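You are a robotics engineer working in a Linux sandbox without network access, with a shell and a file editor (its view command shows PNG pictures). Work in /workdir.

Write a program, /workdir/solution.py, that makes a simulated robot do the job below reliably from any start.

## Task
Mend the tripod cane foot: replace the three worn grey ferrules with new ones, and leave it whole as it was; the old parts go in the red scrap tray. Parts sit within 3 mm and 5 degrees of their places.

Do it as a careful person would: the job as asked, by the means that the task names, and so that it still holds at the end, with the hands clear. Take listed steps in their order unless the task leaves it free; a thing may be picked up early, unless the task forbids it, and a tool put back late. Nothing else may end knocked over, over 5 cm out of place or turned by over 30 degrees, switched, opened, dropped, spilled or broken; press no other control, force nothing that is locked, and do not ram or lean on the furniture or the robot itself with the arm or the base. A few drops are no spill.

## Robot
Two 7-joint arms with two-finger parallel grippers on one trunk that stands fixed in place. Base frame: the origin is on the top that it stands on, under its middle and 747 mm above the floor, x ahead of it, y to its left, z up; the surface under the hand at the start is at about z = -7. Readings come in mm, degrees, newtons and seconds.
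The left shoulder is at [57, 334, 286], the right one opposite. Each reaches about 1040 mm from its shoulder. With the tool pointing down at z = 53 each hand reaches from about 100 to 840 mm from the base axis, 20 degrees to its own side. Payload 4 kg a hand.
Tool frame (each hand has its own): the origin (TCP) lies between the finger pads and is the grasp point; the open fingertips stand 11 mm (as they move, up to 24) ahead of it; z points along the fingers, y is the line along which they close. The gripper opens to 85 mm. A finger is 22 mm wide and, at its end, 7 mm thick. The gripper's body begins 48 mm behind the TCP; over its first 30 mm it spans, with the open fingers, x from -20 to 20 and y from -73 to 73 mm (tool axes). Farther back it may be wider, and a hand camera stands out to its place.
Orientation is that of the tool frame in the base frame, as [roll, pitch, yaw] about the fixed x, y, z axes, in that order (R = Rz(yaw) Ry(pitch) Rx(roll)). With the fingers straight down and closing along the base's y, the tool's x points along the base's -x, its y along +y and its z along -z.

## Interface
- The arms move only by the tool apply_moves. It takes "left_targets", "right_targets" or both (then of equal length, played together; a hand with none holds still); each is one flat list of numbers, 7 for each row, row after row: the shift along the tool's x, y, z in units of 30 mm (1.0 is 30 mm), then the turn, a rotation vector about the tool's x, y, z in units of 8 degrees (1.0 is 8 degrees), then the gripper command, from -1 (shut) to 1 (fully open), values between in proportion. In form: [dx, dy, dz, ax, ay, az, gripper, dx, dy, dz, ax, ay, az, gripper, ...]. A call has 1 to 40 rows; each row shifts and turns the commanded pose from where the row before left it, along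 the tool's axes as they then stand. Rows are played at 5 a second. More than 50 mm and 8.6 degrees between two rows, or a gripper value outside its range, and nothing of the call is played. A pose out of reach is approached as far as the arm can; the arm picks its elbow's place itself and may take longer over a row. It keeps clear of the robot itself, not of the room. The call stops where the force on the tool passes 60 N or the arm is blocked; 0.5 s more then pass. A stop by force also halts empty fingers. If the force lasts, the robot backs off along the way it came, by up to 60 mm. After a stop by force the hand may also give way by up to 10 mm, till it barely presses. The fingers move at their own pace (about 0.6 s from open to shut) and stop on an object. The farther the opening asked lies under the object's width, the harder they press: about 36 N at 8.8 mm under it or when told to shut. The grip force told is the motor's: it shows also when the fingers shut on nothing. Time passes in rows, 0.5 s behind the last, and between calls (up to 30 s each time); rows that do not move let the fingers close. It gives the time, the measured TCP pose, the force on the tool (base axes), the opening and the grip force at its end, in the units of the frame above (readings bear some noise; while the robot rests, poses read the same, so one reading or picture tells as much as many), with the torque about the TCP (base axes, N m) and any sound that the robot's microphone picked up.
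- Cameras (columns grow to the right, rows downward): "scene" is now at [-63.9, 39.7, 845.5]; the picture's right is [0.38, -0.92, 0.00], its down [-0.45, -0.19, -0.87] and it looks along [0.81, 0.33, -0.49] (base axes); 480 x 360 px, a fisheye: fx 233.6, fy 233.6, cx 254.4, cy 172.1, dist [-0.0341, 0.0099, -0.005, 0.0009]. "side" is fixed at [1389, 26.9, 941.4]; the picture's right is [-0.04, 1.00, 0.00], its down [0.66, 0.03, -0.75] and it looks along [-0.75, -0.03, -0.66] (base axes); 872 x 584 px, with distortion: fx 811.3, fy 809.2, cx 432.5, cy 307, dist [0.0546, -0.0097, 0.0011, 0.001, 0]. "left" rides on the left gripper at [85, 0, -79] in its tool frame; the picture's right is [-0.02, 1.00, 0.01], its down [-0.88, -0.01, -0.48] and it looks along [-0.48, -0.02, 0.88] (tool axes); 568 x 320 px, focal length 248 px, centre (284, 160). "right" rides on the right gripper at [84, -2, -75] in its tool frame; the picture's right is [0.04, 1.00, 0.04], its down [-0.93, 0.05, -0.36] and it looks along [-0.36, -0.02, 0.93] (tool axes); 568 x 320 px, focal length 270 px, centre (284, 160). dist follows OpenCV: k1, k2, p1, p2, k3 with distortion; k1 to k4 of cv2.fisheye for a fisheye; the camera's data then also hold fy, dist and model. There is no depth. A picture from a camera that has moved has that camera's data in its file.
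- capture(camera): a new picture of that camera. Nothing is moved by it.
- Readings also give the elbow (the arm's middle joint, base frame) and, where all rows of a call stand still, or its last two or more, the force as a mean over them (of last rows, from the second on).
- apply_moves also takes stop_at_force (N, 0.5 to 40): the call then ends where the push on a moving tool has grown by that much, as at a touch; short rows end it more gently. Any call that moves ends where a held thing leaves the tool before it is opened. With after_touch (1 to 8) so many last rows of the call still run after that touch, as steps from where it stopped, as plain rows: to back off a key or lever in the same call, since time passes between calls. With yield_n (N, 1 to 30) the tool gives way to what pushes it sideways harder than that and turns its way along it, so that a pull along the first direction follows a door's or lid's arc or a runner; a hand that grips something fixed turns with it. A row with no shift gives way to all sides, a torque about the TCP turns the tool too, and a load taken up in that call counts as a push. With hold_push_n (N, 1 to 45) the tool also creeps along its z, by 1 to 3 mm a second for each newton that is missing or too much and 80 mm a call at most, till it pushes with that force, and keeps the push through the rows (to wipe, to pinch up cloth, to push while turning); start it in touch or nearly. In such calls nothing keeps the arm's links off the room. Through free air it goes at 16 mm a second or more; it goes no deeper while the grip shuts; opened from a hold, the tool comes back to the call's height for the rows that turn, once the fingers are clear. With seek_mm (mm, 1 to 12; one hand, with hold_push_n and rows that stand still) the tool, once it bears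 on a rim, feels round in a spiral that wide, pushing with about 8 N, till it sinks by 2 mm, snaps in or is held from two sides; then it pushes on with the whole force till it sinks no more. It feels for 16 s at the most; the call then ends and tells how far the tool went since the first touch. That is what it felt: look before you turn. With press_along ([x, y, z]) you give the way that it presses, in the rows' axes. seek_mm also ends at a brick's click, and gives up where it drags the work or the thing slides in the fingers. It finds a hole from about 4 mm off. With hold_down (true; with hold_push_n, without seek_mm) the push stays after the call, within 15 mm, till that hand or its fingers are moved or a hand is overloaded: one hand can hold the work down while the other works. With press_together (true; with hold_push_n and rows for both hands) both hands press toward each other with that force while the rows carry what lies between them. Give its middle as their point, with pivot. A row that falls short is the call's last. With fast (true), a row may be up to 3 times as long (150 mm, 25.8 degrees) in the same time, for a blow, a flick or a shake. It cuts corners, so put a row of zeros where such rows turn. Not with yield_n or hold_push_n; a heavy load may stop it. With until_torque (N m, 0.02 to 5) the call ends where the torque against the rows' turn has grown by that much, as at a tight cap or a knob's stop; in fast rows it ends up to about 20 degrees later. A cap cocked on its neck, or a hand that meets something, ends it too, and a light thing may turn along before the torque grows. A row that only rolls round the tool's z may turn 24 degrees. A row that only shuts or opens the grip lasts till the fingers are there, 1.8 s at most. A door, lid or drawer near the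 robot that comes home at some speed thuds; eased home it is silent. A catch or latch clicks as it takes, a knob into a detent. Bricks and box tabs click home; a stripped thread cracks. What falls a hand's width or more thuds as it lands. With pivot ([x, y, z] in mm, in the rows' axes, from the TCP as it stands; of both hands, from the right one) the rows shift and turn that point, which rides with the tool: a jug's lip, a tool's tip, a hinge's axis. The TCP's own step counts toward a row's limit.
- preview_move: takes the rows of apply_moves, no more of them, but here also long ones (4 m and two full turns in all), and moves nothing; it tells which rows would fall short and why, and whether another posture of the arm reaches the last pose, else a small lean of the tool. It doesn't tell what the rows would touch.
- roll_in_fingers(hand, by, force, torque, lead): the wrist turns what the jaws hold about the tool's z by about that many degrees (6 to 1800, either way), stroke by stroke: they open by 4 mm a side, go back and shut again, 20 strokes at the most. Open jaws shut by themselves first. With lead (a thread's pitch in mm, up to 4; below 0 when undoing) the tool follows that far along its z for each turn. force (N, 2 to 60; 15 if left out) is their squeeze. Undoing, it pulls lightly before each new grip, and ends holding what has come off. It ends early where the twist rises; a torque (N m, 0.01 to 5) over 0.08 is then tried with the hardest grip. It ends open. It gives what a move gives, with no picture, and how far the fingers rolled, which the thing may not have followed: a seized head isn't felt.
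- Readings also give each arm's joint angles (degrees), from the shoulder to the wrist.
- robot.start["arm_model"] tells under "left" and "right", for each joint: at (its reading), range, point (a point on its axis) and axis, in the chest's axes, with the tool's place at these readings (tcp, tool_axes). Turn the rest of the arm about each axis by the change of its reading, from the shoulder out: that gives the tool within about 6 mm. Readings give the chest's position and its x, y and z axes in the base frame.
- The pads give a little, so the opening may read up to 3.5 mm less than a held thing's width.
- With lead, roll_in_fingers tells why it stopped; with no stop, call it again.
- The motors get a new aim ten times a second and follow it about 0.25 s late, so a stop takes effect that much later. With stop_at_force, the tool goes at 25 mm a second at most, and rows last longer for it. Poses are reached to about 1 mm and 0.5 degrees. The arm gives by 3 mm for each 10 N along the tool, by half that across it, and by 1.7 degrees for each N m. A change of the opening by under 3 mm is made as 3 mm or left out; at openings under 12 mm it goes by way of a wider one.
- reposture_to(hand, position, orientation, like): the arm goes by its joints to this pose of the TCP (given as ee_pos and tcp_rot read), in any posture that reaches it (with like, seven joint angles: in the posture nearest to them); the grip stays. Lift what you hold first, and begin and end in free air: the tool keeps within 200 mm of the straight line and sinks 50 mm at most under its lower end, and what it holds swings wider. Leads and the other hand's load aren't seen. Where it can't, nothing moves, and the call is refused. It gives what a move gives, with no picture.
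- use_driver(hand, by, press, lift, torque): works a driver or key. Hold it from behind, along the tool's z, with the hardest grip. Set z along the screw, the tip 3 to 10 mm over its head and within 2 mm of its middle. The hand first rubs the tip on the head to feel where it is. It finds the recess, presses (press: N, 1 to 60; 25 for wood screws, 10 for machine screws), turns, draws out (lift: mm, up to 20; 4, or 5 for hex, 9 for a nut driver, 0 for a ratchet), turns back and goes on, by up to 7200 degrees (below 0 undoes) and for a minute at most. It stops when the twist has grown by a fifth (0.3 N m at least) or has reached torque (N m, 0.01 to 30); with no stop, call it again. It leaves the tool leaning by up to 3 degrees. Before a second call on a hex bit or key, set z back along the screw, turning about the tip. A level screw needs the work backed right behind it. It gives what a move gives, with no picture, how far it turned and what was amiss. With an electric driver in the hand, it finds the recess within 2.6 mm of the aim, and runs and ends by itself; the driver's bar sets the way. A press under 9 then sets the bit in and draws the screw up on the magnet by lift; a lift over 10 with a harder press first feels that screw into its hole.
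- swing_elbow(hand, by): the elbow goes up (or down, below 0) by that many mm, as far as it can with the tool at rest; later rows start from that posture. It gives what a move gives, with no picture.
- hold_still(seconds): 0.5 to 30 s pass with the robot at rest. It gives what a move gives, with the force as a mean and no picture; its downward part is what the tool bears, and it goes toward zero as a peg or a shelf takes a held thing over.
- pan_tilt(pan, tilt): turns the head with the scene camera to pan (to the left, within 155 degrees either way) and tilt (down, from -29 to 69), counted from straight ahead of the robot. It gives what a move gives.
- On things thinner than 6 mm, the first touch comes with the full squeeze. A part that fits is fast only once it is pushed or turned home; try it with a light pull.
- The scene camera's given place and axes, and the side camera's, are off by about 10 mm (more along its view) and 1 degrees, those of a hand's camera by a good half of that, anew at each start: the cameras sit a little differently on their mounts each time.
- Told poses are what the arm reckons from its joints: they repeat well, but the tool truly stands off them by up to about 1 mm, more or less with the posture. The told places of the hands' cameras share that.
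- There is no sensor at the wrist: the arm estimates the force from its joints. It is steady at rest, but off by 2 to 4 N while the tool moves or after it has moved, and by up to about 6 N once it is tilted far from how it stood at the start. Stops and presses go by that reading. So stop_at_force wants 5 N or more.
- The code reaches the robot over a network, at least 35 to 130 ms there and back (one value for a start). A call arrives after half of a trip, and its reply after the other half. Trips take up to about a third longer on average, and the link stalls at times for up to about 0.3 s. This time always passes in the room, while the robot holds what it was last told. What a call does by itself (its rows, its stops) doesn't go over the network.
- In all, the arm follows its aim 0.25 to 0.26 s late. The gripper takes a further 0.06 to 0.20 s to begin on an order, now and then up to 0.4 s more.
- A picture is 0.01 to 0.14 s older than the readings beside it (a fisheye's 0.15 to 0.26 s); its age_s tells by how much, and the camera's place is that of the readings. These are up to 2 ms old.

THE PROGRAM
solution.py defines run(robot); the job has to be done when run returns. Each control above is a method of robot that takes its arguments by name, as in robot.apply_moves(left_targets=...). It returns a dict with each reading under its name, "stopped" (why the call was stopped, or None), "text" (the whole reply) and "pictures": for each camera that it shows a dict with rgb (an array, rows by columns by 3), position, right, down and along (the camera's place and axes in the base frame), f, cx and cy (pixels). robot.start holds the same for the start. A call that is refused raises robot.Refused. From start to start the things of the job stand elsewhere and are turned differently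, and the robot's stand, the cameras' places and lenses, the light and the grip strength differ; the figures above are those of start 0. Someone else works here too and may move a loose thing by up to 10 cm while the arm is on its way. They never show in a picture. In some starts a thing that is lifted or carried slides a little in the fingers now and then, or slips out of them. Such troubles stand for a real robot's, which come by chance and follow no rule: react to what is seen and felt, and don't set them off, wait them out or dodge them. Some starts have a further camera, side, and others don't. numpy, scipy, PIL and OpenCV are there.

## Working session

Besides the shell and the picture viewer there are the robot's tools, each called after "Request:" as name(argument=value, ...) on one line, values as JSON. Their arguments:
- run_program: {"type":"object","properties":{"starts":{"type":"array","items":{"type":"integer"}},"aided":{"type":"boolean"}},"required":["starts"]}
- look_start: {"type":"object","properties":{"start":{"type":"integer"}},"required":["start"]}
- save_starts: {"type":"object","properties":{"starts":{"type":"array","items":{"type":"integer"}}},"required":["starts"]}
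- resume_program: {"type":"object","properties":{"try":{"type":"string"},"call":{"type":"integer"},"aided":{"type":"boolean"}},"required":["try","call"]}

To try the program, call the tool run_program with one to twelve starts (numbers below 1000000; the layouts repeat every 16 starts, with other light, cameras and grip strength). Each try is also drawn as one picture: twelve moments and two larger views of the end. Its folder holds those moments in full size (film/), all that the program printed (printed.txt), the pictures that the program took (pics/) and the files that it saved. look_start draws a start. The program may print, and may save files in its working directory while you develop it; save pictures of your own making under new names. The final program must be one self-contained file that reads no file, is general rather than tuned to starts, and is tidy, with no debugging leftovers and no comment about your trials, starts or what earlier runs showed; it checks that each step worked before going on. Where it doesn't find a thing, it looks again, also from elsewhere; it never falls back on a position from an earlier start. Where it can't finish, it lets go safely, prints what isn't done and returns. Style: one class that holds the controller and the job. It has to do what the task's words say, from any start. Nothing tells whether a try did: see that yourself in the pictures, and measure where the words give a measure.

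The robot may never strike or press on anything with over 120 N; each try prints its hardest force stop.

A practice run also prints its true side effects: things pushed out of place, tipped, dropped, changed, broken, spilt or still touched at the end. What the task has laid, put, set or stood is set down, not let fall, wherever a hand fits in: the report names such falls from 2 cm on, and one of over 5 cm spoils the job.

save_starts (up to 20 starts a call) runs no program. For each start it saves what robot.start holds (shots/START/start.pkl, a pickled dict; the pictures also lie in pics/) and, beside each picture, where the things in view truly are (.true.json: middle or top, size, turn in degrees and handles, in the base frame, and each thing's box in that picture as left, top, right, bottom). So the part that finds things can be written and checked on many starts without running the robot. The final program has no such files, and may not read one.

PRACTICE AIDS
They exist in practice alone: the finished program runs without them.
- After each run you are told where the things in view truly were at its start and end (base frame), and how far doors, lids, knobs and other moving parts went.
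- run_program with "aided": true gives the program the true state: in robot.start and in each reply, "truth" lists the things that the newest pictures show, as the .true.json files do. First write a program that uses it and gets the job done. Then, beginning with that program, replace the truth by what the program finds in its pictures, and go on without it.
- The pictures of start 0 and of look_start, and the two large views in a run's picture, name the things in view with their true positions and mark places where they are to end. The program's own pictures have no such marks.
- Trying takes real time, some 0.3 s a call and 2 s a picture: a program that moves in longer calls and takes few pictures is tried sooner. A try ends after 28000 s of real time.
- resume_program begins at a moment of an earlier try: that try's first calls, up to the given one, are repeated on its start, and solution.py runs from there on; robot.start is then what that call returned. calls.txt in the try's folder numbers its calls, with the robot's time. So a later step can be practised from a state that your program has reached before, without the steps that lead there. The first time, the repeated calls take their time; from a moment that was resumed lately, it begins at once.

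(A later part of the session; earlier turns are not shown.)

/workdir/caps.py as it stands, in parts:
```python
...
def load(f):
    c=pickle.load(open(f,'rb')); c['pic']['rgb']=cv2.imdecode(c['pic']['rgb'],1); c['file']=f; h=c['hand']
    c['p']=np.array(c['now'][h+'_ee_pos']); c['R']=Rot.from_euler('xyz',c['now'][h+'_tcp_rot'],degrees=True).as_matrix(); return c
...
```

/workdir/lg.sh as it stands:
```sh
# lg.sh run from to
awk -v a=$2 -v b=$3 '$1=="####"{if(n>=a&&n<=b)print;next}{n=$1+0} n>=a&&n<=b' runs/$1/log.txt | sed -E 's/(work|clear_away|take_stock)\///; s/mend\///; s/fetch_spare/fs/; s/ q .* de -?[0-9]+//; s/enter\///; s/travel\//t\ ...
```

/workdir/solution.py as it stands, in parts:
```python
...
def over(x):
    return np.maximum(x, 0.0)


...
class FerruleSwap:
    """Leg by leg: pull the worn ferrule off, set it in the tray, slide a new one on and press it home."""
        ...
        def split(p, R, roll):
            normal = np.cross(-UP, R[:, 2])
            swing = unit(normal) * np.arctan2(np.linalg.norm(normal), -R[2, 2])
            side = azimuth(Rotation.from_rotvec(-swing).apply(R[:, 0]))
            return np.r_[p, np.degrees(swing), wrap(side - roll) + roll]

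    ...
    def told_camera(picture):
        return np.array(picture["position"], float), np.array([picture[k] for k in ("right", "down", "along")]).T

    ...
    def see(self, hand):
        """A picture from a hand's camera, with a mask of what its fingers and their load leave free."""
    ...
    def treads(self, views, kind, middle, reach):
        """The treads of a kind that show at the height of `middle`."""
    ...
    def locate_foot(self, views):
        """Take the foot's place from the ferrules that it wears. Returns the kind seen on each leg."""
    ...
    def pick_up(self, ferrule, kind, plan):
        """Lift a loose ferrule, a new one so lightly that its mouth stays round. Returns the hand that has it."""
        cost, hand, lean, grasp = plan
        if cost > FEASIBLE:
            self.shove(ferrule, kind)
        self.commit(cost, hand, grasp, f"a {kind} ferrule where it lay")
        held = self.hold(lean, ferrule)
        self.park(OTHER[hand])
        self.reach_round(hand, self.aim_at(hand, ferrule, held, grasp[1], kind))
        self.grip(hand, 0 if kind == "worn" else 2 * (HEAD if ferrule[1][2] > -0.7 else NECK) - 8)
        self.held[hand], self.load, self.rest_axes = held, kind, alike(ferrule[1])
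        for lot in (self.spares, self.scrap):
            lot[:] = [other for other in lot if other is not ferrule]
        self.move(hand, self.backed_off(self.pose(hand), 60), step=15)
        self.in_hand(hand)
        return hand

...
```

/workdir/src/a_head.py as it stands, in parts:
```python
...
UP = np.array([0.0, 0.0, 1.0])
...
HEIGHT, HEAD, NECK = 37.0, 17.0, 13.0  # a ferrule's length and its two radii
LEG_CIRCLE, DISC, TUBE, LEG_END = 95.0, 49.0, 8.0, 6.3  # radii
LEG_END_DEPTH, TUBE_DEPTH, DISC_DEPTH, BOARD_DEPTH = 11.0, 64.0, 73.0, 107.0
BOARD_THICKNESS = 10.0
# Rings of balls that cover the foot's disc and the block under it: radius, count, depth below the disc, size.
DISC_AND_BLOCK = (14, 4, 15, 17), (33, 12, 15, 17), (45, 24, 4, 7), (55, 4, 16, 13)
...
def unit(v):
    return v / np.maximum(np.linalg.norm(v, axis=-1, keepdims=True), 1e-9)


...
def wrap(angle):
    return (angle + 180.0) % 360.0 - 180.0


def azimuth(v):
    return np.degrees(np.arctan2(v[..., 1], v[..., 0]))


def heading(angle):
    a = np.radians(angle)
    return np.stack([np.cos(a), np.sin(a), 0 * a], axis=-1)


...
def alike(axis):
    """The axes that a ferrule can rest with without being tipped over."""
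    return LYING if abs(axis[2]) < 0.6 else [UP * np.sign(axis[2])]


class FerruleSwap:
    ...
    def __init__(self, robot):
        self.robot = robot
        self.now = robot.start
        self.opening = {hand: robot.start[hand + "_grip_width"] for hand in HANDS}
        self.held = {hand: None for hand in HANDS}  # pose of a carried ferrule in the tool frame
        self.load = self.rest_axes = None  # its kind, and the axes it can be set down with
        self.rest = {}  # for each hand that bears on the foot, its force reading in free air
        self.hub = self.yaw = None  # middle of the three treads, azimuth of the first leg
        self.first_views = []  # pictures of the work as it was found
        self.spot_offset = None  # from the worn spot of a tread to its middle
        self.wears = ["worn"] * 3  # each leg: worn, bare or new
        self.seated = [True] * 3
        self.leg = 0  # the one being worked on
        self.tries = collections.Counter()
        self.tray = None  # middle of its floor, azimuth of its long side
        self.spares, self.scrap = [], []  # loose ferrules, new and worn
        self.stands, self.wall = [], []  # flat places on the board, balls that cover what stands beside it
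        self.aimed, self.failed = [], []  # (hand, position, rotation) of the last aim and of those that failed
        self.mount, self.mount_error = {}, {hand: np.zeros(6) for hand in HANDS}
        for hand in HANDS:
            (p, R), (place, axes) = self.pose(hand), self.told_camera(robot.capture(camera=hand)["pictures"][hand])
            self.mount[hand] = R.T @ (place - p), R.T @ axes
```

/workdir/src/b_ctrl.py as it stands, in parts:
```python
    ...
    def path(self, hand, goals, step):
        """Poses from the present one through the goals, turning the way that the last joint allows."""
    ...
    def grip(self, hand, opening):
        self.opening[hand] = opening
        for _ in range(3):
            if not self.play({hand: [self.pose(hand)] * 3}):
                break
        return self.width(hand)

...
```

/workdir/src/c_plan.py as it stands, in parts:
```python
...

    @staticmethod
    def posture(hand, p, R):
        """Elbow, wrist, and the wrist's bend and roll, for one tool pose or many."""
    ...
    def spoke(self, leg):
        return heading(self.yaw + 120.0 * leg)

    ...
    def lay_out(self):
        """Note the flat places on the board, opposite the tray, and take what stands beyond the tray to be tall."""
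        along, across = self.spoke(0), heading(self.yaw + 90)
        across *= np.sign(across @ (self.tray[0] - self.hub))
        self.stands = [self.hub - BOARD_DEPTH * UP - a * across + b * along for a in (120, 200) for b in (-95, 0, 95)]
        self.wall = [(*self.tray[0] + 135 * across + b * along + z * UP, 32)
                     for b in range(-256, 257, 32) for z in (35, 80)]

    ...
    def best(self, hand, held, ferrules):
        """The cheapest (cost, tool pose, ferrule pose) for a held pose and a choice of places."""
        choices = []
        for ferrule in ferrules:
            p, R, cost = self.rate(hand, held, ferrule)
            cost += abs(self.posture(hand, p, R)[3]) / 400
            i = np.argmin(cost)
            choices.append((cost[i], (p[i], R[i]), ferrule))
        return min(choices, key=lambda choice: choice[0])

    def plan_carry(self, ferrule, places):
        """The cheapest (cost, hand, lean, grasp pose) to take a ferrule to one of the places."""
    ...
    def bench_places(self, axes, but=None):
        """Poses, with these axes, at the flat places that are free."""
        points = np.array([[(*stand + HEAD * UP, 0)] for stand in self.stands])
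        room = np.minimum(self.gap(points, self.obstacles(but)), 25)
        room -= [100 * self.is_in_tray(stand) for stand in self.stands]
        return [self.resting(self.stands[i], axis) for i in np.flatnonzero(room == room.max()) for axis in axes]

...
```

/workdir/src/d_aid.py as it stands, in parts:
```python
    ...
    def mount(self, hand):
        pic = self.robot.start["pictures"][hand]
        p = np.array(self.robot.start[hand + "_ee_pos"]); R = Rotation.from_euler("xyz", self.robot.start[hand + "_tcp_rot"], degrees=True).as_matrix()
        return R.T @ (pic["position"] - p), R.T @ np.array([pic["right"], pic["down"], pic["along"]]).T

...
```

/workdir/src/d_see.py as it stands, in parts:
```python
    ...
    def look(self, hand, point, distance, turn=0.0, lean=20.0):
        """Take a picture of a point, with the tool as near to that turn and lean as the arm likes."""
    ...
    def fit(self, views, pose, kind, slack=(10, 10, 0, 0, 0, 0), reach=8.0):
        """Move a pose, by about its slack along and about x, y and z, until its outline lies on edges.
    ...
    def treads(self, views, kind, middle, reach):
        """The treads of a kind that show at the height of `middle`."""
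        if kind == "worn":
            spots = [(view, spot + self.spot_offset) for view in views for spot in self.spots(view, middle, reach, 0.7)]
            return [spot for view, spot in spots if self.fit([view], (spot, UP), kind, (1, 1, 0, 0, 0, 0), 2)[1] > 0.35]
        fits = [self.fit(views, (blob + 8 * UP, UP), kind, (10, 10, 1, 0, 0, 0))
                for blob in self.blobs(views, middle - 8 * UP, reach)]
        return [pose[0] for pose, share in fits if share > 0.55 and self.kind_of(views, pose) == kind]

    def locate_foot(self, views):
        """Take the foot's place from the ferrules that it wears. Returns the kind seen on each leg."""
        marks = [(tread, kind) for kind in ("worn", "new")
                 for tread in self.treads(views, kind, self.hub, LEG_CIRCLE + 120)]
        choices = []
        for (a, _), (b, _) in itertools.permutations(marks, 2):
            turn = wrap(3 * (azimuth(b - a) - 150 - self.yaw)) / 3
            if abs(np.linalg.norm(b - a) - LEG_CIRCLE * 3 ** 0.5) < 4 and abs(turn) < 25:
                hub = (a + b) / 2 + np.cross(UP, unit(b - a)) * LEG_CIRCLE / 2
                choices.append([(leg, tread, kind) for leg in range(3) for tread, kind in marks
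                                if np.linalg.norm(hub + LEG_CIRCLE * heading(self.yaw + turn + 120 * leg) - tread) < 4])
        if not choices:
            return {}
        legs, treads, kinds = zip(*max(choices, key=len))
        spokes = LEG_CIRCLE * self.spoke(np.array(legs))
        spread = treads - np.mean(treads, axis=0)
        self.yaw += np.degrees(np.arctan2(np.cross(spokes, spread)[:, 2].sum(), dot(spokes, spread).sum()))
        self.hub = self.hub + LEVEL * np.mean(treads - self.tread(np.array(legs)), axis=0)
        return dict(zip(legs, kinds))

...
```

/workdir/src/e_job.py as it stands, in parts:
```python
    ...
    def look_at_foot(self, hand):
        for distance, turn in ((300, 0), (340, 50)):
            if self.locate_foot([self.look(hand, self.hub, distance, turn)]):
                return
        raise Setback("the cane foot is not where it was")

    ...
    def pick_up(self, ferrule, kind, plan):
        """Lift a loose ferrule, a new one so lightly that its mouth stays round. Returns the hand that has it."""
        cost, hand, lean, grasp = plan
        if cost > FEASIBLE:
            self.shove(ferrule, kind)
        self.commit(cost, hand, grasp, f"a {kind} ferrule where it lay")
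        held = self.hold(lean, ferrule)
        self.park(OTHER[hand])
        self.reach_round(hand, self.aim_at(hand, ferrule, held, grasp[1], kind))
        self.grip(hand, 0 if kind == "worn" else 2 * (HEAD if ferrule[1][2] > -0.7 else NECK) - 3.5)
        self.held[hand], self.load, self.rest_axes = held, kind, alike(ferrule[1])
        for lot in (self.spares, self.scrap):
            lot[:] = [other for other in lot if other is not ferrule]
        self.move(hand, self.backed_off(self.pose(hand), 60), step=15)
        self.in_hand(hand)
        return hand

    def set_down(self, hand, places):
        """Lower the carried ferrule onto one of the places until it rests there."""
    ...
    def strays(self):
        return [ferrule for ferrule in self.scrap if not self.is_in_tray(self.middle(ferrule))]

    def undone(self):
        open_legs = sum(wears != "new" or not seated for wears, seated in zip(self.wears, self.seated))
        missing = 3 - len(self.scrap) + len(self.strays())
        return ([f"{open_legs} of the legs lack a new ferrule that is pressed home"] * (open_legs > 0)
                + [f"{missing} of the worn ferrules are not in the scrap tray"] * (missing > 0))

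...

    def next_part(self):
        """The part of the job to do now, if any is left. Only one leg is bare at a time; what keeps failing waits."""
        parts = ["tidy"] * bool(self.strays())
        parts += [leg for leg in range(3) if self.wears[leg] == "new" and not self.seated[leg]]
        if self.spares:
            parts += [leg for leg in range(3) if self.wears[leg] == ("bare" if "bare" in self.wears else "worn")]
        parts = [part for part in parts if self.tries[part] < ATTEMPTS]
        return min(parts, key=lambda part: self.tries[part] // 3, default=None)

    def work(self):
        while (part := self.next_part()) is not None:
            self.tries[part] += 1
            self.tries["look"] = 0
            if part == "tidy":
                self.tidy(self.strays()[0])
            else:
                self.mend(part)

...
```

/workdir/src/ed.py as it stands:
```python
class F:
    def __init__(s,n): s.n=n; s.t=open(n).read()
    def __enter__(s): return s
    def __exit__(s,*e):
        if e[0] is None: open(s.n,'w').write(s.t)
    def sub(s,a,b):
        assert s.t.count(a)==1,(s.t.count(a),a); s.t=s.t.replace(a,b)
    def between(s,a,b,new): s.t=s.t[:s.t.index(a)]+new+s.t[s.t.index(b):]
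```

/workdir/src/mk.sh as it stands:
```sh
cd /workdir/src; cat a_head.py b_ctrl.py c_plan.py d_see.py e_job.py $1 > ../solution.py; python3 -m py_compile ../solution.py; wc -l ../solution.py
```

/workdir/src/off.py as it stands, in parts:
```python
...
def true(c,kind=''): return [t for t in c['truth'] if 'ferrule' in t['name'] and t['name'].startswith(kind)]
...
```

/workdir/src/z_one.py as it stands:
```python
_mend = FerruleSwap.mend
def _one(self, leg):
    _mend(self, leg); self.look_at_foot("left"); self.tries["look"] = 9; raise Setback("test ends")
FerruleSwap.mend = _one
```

```bash
cd /workdir; cp src/old/clean_024.py solution.py; sh lg.sh 026_start4802 82 97 130; echo; sh lg.sh 026_start4811 76 93 130; cd runs/026_start4802/pics; ls *.png | sed -n 20,30p | tr '\n' ' '; python3 - <<'E'
import pickle,glob,cv2,numpy as np
ims=[]
for r in ('026_start4802','026_start4811'):
  for f in sorted(glob.glob(f'/workdir/runs/{r}/cap_*.pkl')):
    d=pickle.load(open(f,'rb'))
    if 'in_hand' in d['where'] or 'slide_on' in d['where']:
        im=cv2.imdecode(d['pic']['rgb'],1)[...,::-1][100:320,150:420]
        ims.append(cv2.resize((255*(im/255.)**0.6).astype('u1'),None,fx=1.5,fy=1.5))
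        print(d['n'],d['where'],d['now'][d['hand']+'_ee_pos'],[(t['centre'],t['tilt'],t['size']) for t in d['truth'] if 'new' in t['name'] and t['centre'][2]>40])
cv2.imwrite('/workdir/m0.png',np.vstack([np.hstack(ims[:3]),np.hstack(ims[3:6])]))
E
```

```text
82 t141 _one/fs/pick_up/reach_round/move r p 520 206 43 r 180 -20 75 F 1 -3 1 w 49 0  
83 t142 _one/fs/pick_up/grip r p 521 206 43 r 180 -20 75 F 3 -2 1 w 28 9  
84 t144 _one/fs/pick_up/move r p 518 195 102 r 180 -20 75 F 2 -3 -2 w 28 8  
85 _one/fs/pick_up/in_hand/see right 
86 t147 _one/slide_on/t/move r p 393 -108 183 r -179 -19 88 F 2 -2 -1 w 28 8  
87 _one/slide_on/see right 
88 t149 _one/slide_on/move r p 399 -44 145 r -179 -19 88 F 1 -3 0 w 31 26  
89 _one/slide_on/in_hand/see right 
90 t150 _one/slide_on/move r p 399 -46 144 r -180 -19 88 F 1 -2 1 w 33 61  
91 t151 _one/slide_on/feel r p 399 -44 136 r -180 -18 88 F 0 -4 -1 w 33 63  
92 t152 _one/slide_on/feel r p 399 -45 127 r -179 -19 88 F 2 -0 1 w 33 63  
93 t154 _one/slide_on/feel r p 399 -44 115 r -180 -19 88 F 4 -2 -1 w 33 63  
94 t155 _one/slide_on/let_go/grip r p 399 -44 115 r -180 -19 88 F 4 -2 -0 w 49 0  
95 t156 _one/slide_on/let_go/move r p 399 -51 154 r -180 -19 88 F 0 -2 -2 w 49 0  
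96 t159 _one/press_home/team_up/look_at_foot/look/t/move r p 439 -93 311 r 180 -20 49 F 0 -4 -1 w 49 0  
97 _one/press_home/team_up/look_at_foot/look/see right 

76 t135 _one/fs/pick_up/aim_at/move r p 428 202 85 r -180 -20 90 F 2 -1 1 w 50 0  
77 _one/fs/pick_up/aim_at/see right 
78 t136 _one/fs/pick_up/reach_round/move r p 427 202 72 r -180 -20 90 F -0 -0 1 w 50 0  
79 t139 _one/fs/pick_up/reach_round/feel r p 429 208 41 r -180 -20 90 F 1 1 2 w 50 0  
80 t140 _one/fs/pick_up/reach_round/move r p 427 209 40 r -180 -20 90 F 2 1 2 w 50 0  
81 t142 _one/fs/pick_up/grip r p 427 209 40 r -180 -20 90 F 2 0 2 w 31 43  
82 t144 _one/fs/pick_up/move r p 429 198 99 r -180 -20 90 F 1 -0 0 w 31 42  
83 _one/fs/pick_up/in_hand/see right 
84 t146 _one/slide_on/t/move r p 450 -28 183 r 180 -19 91 F 1 0 -0 w 31 43  
85 _one/slide_on/see right 
86 t148 _one/slide_on/move r p 454 33 146 r 180 -19 91 F -0 -0 0 w 31 43  
87 _one/slide_on/in_hand/see right 
88 t149 _one/slide_on/move r p 452 34 144 r -180 -19 90 F 1 -2 -0 w 32 47  
89 t150 _one/slide_on/feel r p 453 33 135 r -180 -19 90 F 1 0 0 w 34 64  
90 t152 _one/slide_on/feel r p 453 32 128 r -180 -19 90 F 2 -0 1 w 34 64  
91 t154 _one/slide_on/feel r p 453 33 114 r -180 -19 91 F 3 -1 -0 w 34 64  
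92 t155 _one/slide_on/let_go/grip r p 453 33 114 r -179 -18 91 F 1 0 -1 w 50 0  
93 t156 _one/slide_on/let_go/move r p 453 27 154 r -179 -18 91 F 1 1 -1 w 50 0  
094_right.png 097_right.png 099_right.png 106_right.png 108_right.png 110_right.png 120_right.png 127_left.png 129_left.png 153_left.png 85 work/_one/mend/fetch_spare/pick_up/in_hand/see [518.6, 195.3, 102.3] [([519.0, 199.0, 81.0], 0, [34.0, 34.0, 37.0])]
87 work/_one/mend/slide_on/see [393.6, -108.0, 183.9] [([393.0, -105.0, 162.0], 1, [34.0, 34.0, 37.0])]
89 work/_one/mend/slide_on/in_hand/see [399.9, -44.0, 145.7] [([400.0, -41.0, 125.0], 1, [34.0, 34.0, 37.0])]
83 work/_one/mend/fetch_spare/pick_up/in_hand/see [429.0, 198.8, 99.4] [([429.0, 202.0, 82.0], 0, [34.0, 34.0, 37.0])]
85 work/_one/mend/slide_on/see [450.7, -28.3, 183.4] [([451.0, -25.0, 166.0], 1, [34.0, 34.0, 37.0])]
87 work/_one/mend/slide_on/in_hand/see [454.5, 33.4, 146.9] [([455.0, 36.0, 129.0], 1, [34.0, 34.0, 37.0])]
```

View /workdir/m0.png

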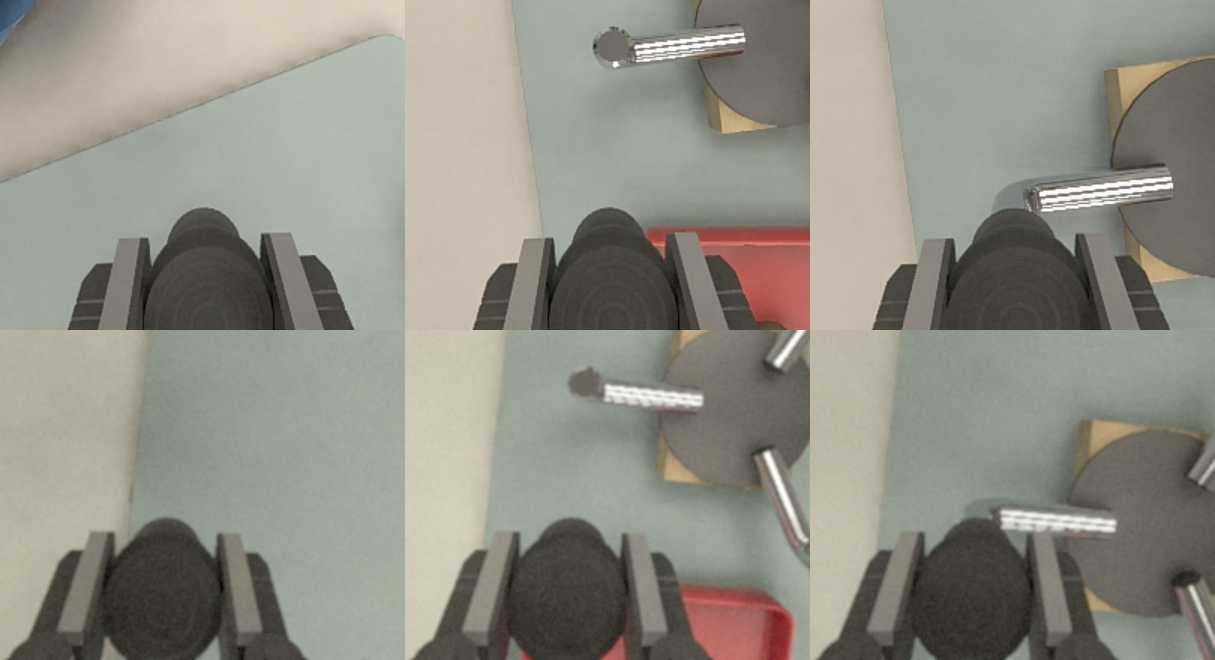

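```bash
cd /workdir/src; cat off.py; cat > t13.py <<'E'
from off import *
import json,glob
import solution as S
d=pickle.load(open('/workdir/runs/025_start6403/cap_134.pkl','rb'))
j=S.FerruleSwap.__new__(S.FerruleSwap); vars(j).update(d['state']); j.now=dict(d['now']); j.first_views=[]
class R:
    def capture(s,camera): return {'pictures':{camera:s.pic}}
j.robot=R()
def view(f):
    h=f.split('_')[-1][:-4]; c=json.load(open(f[:-3]+'json')); c=c.get('camera',c)
    pic=dict(c,rgb=cv2.imread(f)[...,::-1]); pic['position']=np.array(pic['position'])
    place,axes=j.told_camera(pic); Rm=axes@j.mount[h][1].T; p=place-Rm@j.mount[h][0]
    j.now[h+'_ee_pos']=p; j.now[h+'_tcp_rot']=S.Rotation.from_matrix(Rm).as_euler('xyz',True); j.now[h+'_grip_width']=85
    j.robot.pic=pic; v=j.see(h); v['name']=f[-13:]; return v
fs=sorted(glob.glob('/workdir/runs/024_start6403/pics/*.png'))
fs=[f for f in fs if int(f.split('/')[-1][:3])>=313]
for k in range(3):
    views=[view(f) for f in fs[18*k:18*k+18]]
    for n in (4,8,10,12,14,16,18):
        print(k,n,j.locate_foot(views[:n]),j.hub.round(1),round(j.yaw,1))
    for kind in ('worn','new'): print(kind,np.round(j.treads(views,kind,j.hub,215)).tolist())
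E
python3 t13.py
```

```text
# offline harness on recorded captures
import sys,time,pickle,glob,os; sys.path.insert(0,'/workdir')
exec(''.join(open('/workdir/src/'+f).read() for f in('a_head.py','b_ctrl.py','c_plan.py','d_see.py')))
from caps import caps,mosaic
np.set_printoptions(suppress=True,linewidth=200,precision=2)
class Fake:
    start=pickle.load(open('/workdir/shots/14/start.pkl','rb'))
    def capture(s,camera): return s.start
def view(j,c):
    j.now=c['now']; j.robot.capture=lambda camera:{'pictures':{camera:c['pic']}}; j.held=dict(c['state']['held']); return j.see(c['hand'])
def true(c,kind=''): return [t for t in c['truth'] if 'ferrule' in t['name'] and t['name'].startswith(kind)]
def calibrated(d,verbose=False):
    C=caps(d); j=FerruleSwap(Fake()); V=[view(j,c) for c in C if c['where'].startswith('survey')]
    if os.path.exists(d+'/cal.pkl') and not verbose:
        j.hub,j.yaw,j.mount_error=pickle.load(open(d+'/cal.pkl','rb'))
        j.spot_offset=np.mean([j.fit(V,(j.tread(l),UP),'worn',(2,2,0,0,0,0),2.5)[0][0]-j.tread(l) for l in range(3)],0); j.hub=j.hub+j.spot_offset; return j,C,V
    T=[j.three_spots(v,np.array([520.,0,112]),300) for v in V]; t=[t for t in T if t is not None][0]
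    j.hub=t.mean(0); j.yaw=azimuth(t[0]-j.hub); r=j.calibrate(V)
    pickle.dump((j.hub,j.yaw,j.mount_error),open(d+'/cal.pkl','wb'))
    if verbose:
        off,marks=r; W=np.array([t['centre'] for t in true(C[3],'worn')]); n=12+3*len(marks)
        print(d[-9:],"".join("-+"[t is not None] for t in T),''.join(str(len(m[1])) for m in marks),'err',j.hub-W.mean(0)-18.7*UP,'sway %.2f px %.2f'%(off[12:n].std()*.4,off[n:].std()*.2),*j.mount_error.values())
    return j,C,V
RUNS=[d for d in sorted(glob.glob('/workdir/runs/01[345]*')) if len(glob.glob(d+'/cap*'))>20]
rng=np.random.default_rng(0)
def restore(c):
    j=FerruleSwap(Fake()); vars(j).update(c['state']); j.now=c['now']; return j
def stocks(d):
    "groups of consecutive take_stock captures after the survey"
    G=[[]]
    for c in caps(d):
        if c['where'].startswith('take_stock/look'): G[-1].append(c)
        elif G[-1]: G.append([])
    return [g for g in G if g]
def draw(j,v,P,text=''):
    pts,nr=j.outline(v,P); px=j.project(v,pts); c=px.mean(0); s=90/np.ptp(px,axis=0).max()
    im=cv2.warpAffine(v['rgb'],np.array([[s,0,75-s*c[0]],[0,s,75-s*c[1]]]),(150,150)).astype('u1'); fr=j.sample(v,pts[None])[1][0]
    for p,f in zip((px-c)*s+75,fr): cv2.circle(im,tuple(np.round(p).astype(int)),0,(0,255,0) if f else (255,0,0),-1)
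    cv2.putText(im,text,(2,12),0,.4,(255,255,0)); return im
0 4 {0: 'new', 1: 'worn'} [558.2  -3.1 115.5] -183.3
0 8 {0: 'new', 1: 'worn'} [558.2  -3.1 115.5] -183.3
0 10 {0: 'new', 1: 'worn'} [558.3  -3.1 115.5] -183.3
0 12 {0: 'new', 1: 'worn'} [558.3  -3.1 115.5] -183.3
0 14 {0: 'new', 1: 'worn'} [558.4  -3.1 115.5] -183.3
0 16 {0: 'new', 1: 'worn'} [558.4  -3.1 115.5] -183.3
0 18 {0: 'new', 1: 'worn'} [558.4  -3.1 115.5] -183.3
worn [[546.0, -123.0, 116.0], [564.0, -93.0, 116.0], [601.0, -88.0, 116.0], [621.0, -109.0, 116.0], [580.0, -121.0, 116.0]]
new [[463.0, 2.0, 115.0], [615.0, -59.0, 116.0]]
1 4 {0: 'new', 1: 'worn'} [558.3  -3.2 115.5] -183.3
1 8 {0: 'new', 1: 'worn'} [558.3  -3.2 115.5] -183.3
1 10 {0: 'new', 1: 'worn'} [558.3  -3.2 115.5] -183.3
1 12 {0: 'new', 1: 'worn'} [558.3  -3.2 115.5] -183.3
1 14 {0: 'new', 1: 'worn'} [558.4  -3.2 115.5] -183.3
1 16 {0: 'new', 1: 'worn'} [558.4  -3.2 115.5] -183.3
1 18 {0: 'new', 1: 'worn'} [558.4  -3.2 115.5] -183.3
worn [[564.0, -93.0, 116.0], [601.0, -88.0, 116.0], [527.0, -97.0, 116.0], [621.0, -109.0, 116.0], [580.0, -121.0, 116.0], [578.0, -119.0, 116.0]]
new [[463.0, 2.0, 115.0], [615.0, -59.0, 116.0]]
2 4 {0: 'new', 1: 'worn'} [558.1  -2.8 115.5] -183.1
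2 8 {0: 'new', 1: 'worn'} [558.1  -2.8 115.5] -183.1
2 10 {0: 'new', 1: 'worn'} [558.2  -2.8 115.5] -183.1
2 12 {0: 'new', 1: 'worn'} [558.2  -2.8 115.5] -183.1
2 14 {0: 'new', 1: 'worn'} [558.3  -2.8 115.5] -183.1
2 16 {0: 'new', 1: 'worn'} [558.3  -2.8 115.5] -183.1
2 18 {0: 'new', 1: 'worn'} [558.3  -2.8 115.5] -183.1
worn [[546.0, -123.0, 116.0], [601.0, -88.0, 116.0], [564.0, -92.0, 116.0], [621.0, -110.0, 116.0], [616.0, -114.0, 116.0], [577.0, -119.0, 116.0]]
new [[463.0, 2.0, 115.0], [615.0, -59.0, 116.0]]
```

```bash
cd /workdir/src; python3 - <<'E'
import json,glob,numpy as np
for s in range(16):
    T={}
    for f in glob.glob(f'/workdir/shots/{s}/pics/*.true.json'):
        d=json.load(open(f)); d=d if isinstance(d,list) else d.get('things',d)
        for t in d: T[t['name'],tuple(t.get('centre') or [])]=t
    b=[t for (n,_),t in T.items() if 'repair' in n][0]; a=np.radians(b['yaw']-90); M=np.array([[np.cos(a),np.sin(a)],[-np.sin(a),np.cos(a)]])
    print(s,[(np.round(M@(np.array(c[:2])-b['centre'][:2])).astype(int).tolist(),int(c[2]-b['centre'][2])) for (n,c) in T if 'new' in n])
E
cat > /tmp/e.py <<'E'
import sys; sys.path.insert(0,'/workdir/src')
from ed import F
with F('a_head.py') as f:
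    f.sub("BOARD_THICKNESS = 10.0\n", "BOARD_HALF, BOARD_THICKNESS = np.array([150.0, 270.0]), 10.0\n")
    f.sub("        self.stands, self.wall = [], []", "        self.bench = None  # middle of the board, azimuth of its short side\n        self.stands, self.wall = [], []")
with F('c_plan.py') as f:
    f.sub("        along, across = self.spoke(0), heading(self.yaw + 90)\n", "        self.bench = self.hub, self.yaw\n        along, across = self.spoke(0), heading(self.yaw + 90)\n")
    f.sub("""    @staticmethod
    def middle(ferrule):""", """    def teeters(self, ferrule):
        \"\"\"Whether a ferrule stands so far over the board's edge that a jolt could topple it.\"\"\"
        middle, angle = self.bench
        inset = BOARD_HALF - abs(heading([angle, angle + 90]) @ (self.middle(ferrule) - middle))
        return -6 < inset.min() < 9

    @staticmethod
    def middle(ferrule):""")
with F('d_see.py') as f:
    f.sub("""            return [spot for view, spot in spots if self.fit([view], (spot, UP), kind, (1, 1, 0, 0, 0, 0), 2)[1] > 0.35]
""", """            spots = [at for view, at in spots if self.fit([view], (at, UP), kind, (1, 1, 0, 0, 0, 0), 2)[1] > 0.35]
            return [at for at in spots if np.sum(np.linalg.norm(spots - at, axis=1) < 3) >= min(len(views), 2)]
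""")
    f.sub("The treads of a kind that show at the height of `middle`.", "The treads of a kind that the pictures agree on at the height of `middle`.")
    f.between("    def locate_foot(self, views):", "        spokes = LEG_CIRCLE", '''    def locate_foot(self, views, expected=None):
        """Take the foot's place from the ferrules that it wears. Returns the kind seen on each leg.

        Ferrules in the tray can line up as if they were on it, so the most legs and then the least shift win."""
        marks = [(tread, kind) for kind in ("worn", "new")
                 for tread in self.treads(views, kind, self.hub, LEG_CIRCLE + 120)]
        choices = []
        for (a, _), (b, _) in itertools.permutations(marks, 2):
            turn = wrap(3 * (azimuth(b - a) - 150 - self.yaw)) / 3
            if abs(np.linalg.norm(b - a) - LEG_CIRCLE * 3 ** 0.5) < 4 and abs(turn) < 25:
                hub = (a + b) / 2 + np.cross(UP, unit(b - a)) * LEG_CIRCLE / 2
                places = hub + LEG_CIRCLE * heading(self.yaw + turn + 120 * np.arange(3))
                seen = [(leg, tread, kind) for leg in range(3) for tread, kind in marks
                        if np.linalg.norm(places[leg] - tread) < 4 and (expected is None or kind == expected[leg])]
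                count = len({leg for leg, _, _ in seen})
                if count > 1:
                    choices.append(((count, -np.linalg.norm(hub - self.hub) - abs(turn)), seen))
        if not choices:
            return {}
        legs, treads, kinds = zip(*max(choices, key=lambda choice: choice[0])[1])
''')
with F('e_job.py') as f:
    f.sub("self.locate_foot([self.look(hand, self.hub, distance, turn)]):", "self.locate_foot([self.look(hand, self.hub, distance, turn)], self.wears):")
    f.sub("else NECK) - 3.5)", "else NECK) - 8)")
    f.sub("a new one so lightly that its mouth stays round.", "a soft new one without squashing its mouth.")
    f.sub("""    def next_part(self):""", """    def secure(self, spare):
        places = self.bench_places(alike(spare[1]), spare[0])
        self.set_down(self.pick_up(spare, "new", self.plan_carry(spare, places)), places)

    def next_part(self):""")
    f.sub("""        parts = ["tidy"] * bool(self.strays())
""", """        parts = ["secure"] * any(map(self.teeters, self.spares)) + ["tidy"] * bool(self.strays())
""")
    f.sub("""            if part == "tidy":
""", """            if part == "secure":
                self.secure(next(filter(self.teeters, self.spares)))
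            elif part == "tidy":
""")
E
python3 /tmp/e.py; cd ..; sh src/mk.sh; cd src; python3 t13.py | head -9
```

```text
0 [([137, 191], 8), ([143, 74], 8), ([-59, 143], 8)]
1 [([118, -82], 8), ([124, 71], 8), ([6, 246], 8)]
2 [([103, 68], 8), ([131, 171], 8), ([46, 242], 8)]
3 [([121, -18], 8), ([149, 97], 8), ([-94, 111], 8)]
4 [([146, 148], 9), ([65, 159], 9), ([-45, 197], 9)]
5 [([107, 63], 8), ([101, 168], 8), ([-147, 113], 8)]
6 [([68, 142], 9), ([-48, 175], 9), ([-148, 189], 9)]
7 [([117, 5], 9), ([10, 236], 9), ([-102, 204], 9)]
8 [([165, 145], -1), ([120, 79], 9), ([-52, 147], 9)]
9 [([166, 9], -2), ([171, 123], -2), ([-78, 253], 8)]
10 [([95, -60], 9), ([120, 212], 9), ([-111, 227], 9)]
11 [([145, 96], 9), ([115, 33], 9), ([-133, 174], 9)]
12 [([114, 84], 9), ([41, 134], 9), ([-132, 220], 9)]
13 [([111, -113], 9), ([111, 33], 9), ([-121, 194], 9)]
14 [([106, 223], 8), ([4, 138], 8), ([-138, 76], 8)]
15 [([134, -53], 9), ([-10, 224], 9), ([125, 250], 9)]
1307 ../solution.py
0 4 {0: 'new', 1: 'new'} [557.   15.9 115.5] -171.9
0 8 {0: 'new', 1: 'new'} [557.   15.9 115.5] -171.9
0 10 {0: 'new', 1: 'new'} [557.1  15.9 115.5] -171.9
0 12 {0: 'new', 1: 'new'} [557.   16.  115.5] -171.9
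0 14 {0: 'new', 1: 'new'} [557.1  16.  115.5] -171.9
0 16 {0: 'new', 1: 'new'} [557.1  16.  115.5] -171.9
0 18 {0: 'new', 1: 'new'} [557.1  16.  115.5] -171.9
worn []
new [[463.0, 2.0, 115.0], [615.0, -59.0, 116.0]]
```

```bash
cd /workdir/src; cat > /tmp/e.py <<'E'
import sys; sys.path.insert(0,'/workdir/src')
from ed import F
with F('c_plan.py') as f:
    f.between("    def teeters(self, ferrule):", "    @staticmethod\n    def middle(ferrule):", '''    def inset(self, ferrule):
        """How far a loose ferrule's middle is inside the board's edge."""
        middle, angle = self.bench
        return min(BOARD_HALF - abs(heading([angle, angle + 90]) @ (self.middle(ferrule) - middle)))

''')
    f.sub("""                    i = np.argmin(cost)
                    plans.append((cost[i] + shift / 20,""", """                    cost += 2 * over(min(self.inset(ferrule), 25) - self.inset((ferrule[0] + shift * way, ferrule[1])))
                    i = np.argmin(cost)
                    plans.append((cost[i] + shift / 20,""")
with F('e_job.py') as f:
    f.sub("""    def undone(self):""", '''    def teetering(self):
        """The spares that stand so far over the board's edge that the jolt of a pull could topple them."""
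        return [spare for spare in self.spares if abs(self.inset(spare)) < 6]

    def undone(self):''')
    f.sub('any(map(self.teeters, self.spares))', 'bool(self.teetering())')
    f.sub('next(filter(self.teeters, self.spares))', 'self.teetering()[0]')
E
python3 /tmp/e.py; cd ..; sh src/mk.sh "z_dev.py z_one.py"; sed -i 's/else NECK) - 8)/else NECK) - 12)/' solution.py; grep -n "else NECK)" solution.py
```

```text
1367 ../solution.py
1069:        self.grip(hand, 0 if kind == "worn" else 2 * (HEAD if ferrule[1][2] > -0.7 else NECK) - 12)
```

Request:
run_program(starts=[4804], aided=true)

```text
start 4804: the program ran to its end; ended at 247 s after 147 calls; force stops 0; side effects: none; picture: runs/027_start4804/film.png
truly, at the start (base frame, mm): new black ferrule middle [582.0, 155.0, 19.0], turned 71.0 degrees; new black ferrule middle [501.0, 149.0, 19.0], turned 170.0 degrees; new black ferrule middle [385.0, 163.0, 19.0], turned 114.0 degrees; worn grey ferrule middle [533.0, -90.0, 89.0], turned 102.0 degrees; worn grey ferrule middle [499.0, 70.0, 89.0], turned 102.0 degrees; worn grey ferrule middle [377.0, -39.0, 89.0], turned 102.0 degrees; scrap top [487.0, -188.0, 4.0], turned -86.0 degrees; tripod cane foot middle [446.0, -25.0, 49.0], turned 102.0 degrees; cane repair board middle [470.0, -20.0, 10.0], turned 102.0 degrees; red scrap tray middle [487.0, -188.0, 15.0], turned -86.0 degrees; blue shorts middle [370.0, 408.0, 23.0], its own corners (two of the hem, then the upper outer ends) [[422.0, 411.0, -8.0], [390.0, 526.0, -8.0], [282.0, 516.0, -5.0], [288.0, 365.0, -7.0]], the middle of its top edge [336.0, 481.0, -8.0], 19% lying open; muscle stimulator middle [326.0, -424.0, 49.0], turned 12.0 degrees
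truly, at the end (base frame, mm): new black ferrule middle [377.0, -37.0, 89.0], turned 9.0 degrees; new black ferrule middle [501.0, 150.0, 19.0], turned 170.0 degrees; new black ferrule middle [385.0, 163.0, 19.0], turned 114.0 degrees; worn grey ferrule middle [531.0, -91.0, 89.0], turned 101.0 degrees; worn grey ferrule middle [501.0, 70.0, 89.0], turned 101.0 degrees; worn grey ferrule middle [485.0, -172.0, 23.0], turned 177.0 degrees; scrap top [488.0, -187.0, 4.0], turned -86.0 degrees; suction unit middle [580.0, -370.0, 49.0], turned 12.0 degrees; blue shorts middle [370.0, 408.0, 23.0], its own corners (two of the hem, then the upper outer ends) [[422.0, 411.0, -8.0], [390.0, 526.0, -8.0], [282.0, 516.0, -5.0], [288.0, 365.0, -7.0]], the middle of its top edge [336.0, 481.0, -8.0], 19% lying open; muscle stimulator middle [326.0, -424.0, 49.0], turned 12.0 degrees; green lead middle [472.0, -486.0, 3.0]; yellow lead middle [480.0, -498.0, 4.0]; electrotherapy board middle [471.0, -485.0, -5.0], turned 12.0 degrees; black lead middle [477.0, -537.0, 3.0]; red scrap tray middle [488.0, -187.0, 15.0], turned -86.0 degrees; red lead middle [482.0, -567.0, 3.0]
146 Setback: test ends
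147 Not done: 2 of the legs lack a new ferrule that is pressed home; 2 of the worn ferrules are not in the scrap tray
147 end ['new', 'worn', 'worn'] cpu 5
```

```bash
cd /workdir; cp src/old/clean_024.py solution.py; grep -E "secure|pick_up/grip|slide_on|####" runs/027_start4804/log.txt | sed -E 's/ q .* de -?[0-9]+//; s/\.[0-9] / /g; s/work\///; s/_one\/mend\///' | cut -c1-140
```

```text
32 t66 secure/pick_up/park/travel/move r p 489 -187 282 r -179 -13 83 F 0 0 -0 w 85 0  
33 t68 secure/pick_up/park/travel/settle_elbow r p 490 -186 282 r -179 -13 84 F -0 -1 0 w 85 0  
34 t70 secure/pick_up/park/travel/move r p 476 -315 274 r 178 -16 39 F -0 0 0 w 85 0  
35 t71 secure/pick_up/park/travel/settle_elbow r p 476 -315 273 r 178 -16 40 F -1 -0 1 w 85 0  
36 t73 secure/pick_up/park/travel/move r p 469 -369 270 r -180 -20 20 F -1 0 -0 w 85 0  
37 t76 secure/pick_up/aim_at/travel/move l p 567 178 173 r -180 -20 -60 F 1 2 2 w 50 0  
38 secure/pick_up/aim_at/see left [('w', 533, -90, 89, 0), ('w', 499, 70, 89, 0), ('w', 377, -39, 89, 0)]
39 t78 secure/pick_up/aim_at/move l p 575 164 85 r -180 -20 -60 F 1 1 3 w 50 0  
40 secure/pick_up/aim_at/see left [('w', 533, -90, 89, 0), ('w', 499, 70, 89, 0), ('w', 377, -39, 89, 0)]
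41 t78 secure/pick_up/reach_round/move l p 577 162 71 r -180 -20 -60 F 0 0 3 w 50 0  
42 t82 secure/pick_up/reach_round/feel l p 580 157 40 r -180 -20 -60 F 1 1 2 w 50 0  
43 t83 secure/pick_up/reach_round/move l p 580 158 40 r -180 -20 -60 F 1 1 1 w 50 0  
44 t84 secure/pick_up/grip l p 580 159 40 r -180 -20 -60 F 1 2 2 w 25 7  
45 t86 secure/pick_up/move l p 575 167 99 r -180 -20 -60 F 2 0 -0 w 25 7  
46 secure/pick_up/in_hand/see left [('n', 578, 164, 78, 1), ('w', 533, -90, 89, 0), ('w', 499, 70, 89, 0), ('w', 377, -39, 89, 0)]
47 t89 secure/set_down/enter/travel/move l p 355 91 95 r 179 -20 -105 F 2 1 1 w 25 7  
48 t90 secure/set_down/move l p 352 82 81 r -180 -20 -105 F 1 2 1 w 25 7  
49 t95 secure/set_down/feel l p 352 82 40 r -180 -20 -105 F 1 1 1 w 25 7 stopped in row 19 (left hand): touch 
50 t96 secure/set_down/let_go/grip l p 353 81 40 r 180 -20 -105 F 1 1 0 w 46 0  
51 t97 secure/set_down/let_go/move l p 355 88 79 r 180 -20 -105 F 2 0 -1 w 46 0  
101 t178 fetch_spare/pick_up/grip r p 352 75 41 r -180 -20 105 F -1 1 2 w 25 8  
104 t182 slide_on/travel/move r p 375 -94 175 r 180 -21 91 F -0 1 -0 w 24 7  
105 slide_on/see right [('n', 376, -92, 153, 2), ('w', 532, -90, 89, 0), ('w', 500, 71, 89, 0)]
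106 t184 slide_on/move r p 375 -39 144 r 180 -21 90 F -1 -1 1 w 24 7  
107 slide_on/in_hand/see right [('n', 376, -37, 122, 1), ('w', 532, -90, 89, 0), ('w', 500, 71, 89, 0)]
108 t185 slide_on/move r p 376 -40 140 r 180 -21 91 F -0 -1 1 w 24 7  
109 t186 slide_on/feel r p 375 -40 133 r -180 -22 90 F 0 -0 1 w 33 33  
110 t188 slide_on/feel r p 376 -40 124 r -180 -21 90 F 0 0 0 w 33 35  
111 t190 slide_on/feel r p 375 -40 112 r 180 -21 91 F 0 1 3 w 33 36  
112 t191 slide_on/let_go/grip r p 375 -41 111 r 180 -21 91 F -0 1 -0 w 49 0  
113 t192 slide_on/let_go/move r p 375 -48 150 r 180 -21 91 F 0 -0 0 w 49 0  
#### Setback: test ends
#### Not done: 2 of the legs lack a new ferrule that is pressed home; 2 of the worn ferrules are not in the scrap tray
#### end ['new', 'worn', 'worn'] cpu 5
```

```bash
cd /workdir/src; cat > /tmp/e.py <<'E'
import sys; sys.path.insert(0,'/workdir/src')
from ed import F
with F('e_job.py') as f:
    f.sub("""        self.grip(hand, 0 if kind == "worn" else 2 * (HEAD if ferrule[1][2] > -0.7 else NECK) - 8)
""", """        size = 2 * (HEAD if ferrule[1][2] > -0.7 else NECK)
        for squeeze in (5, 8.5, 12) if kind == "new" else (size,):
            self.grip(hand, size - squeeze)
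            if self.now[hand + "_gripper_force"] > 15:
                break
""")
    f.sub("a soft new one without squashing its mouth.", "a soft new one firmly but without squashing it.")
E
python3 /tmp/e.py; cd ..; sh src/mk.sh z_dev.py
```

```text
1367 ../solution.py
```

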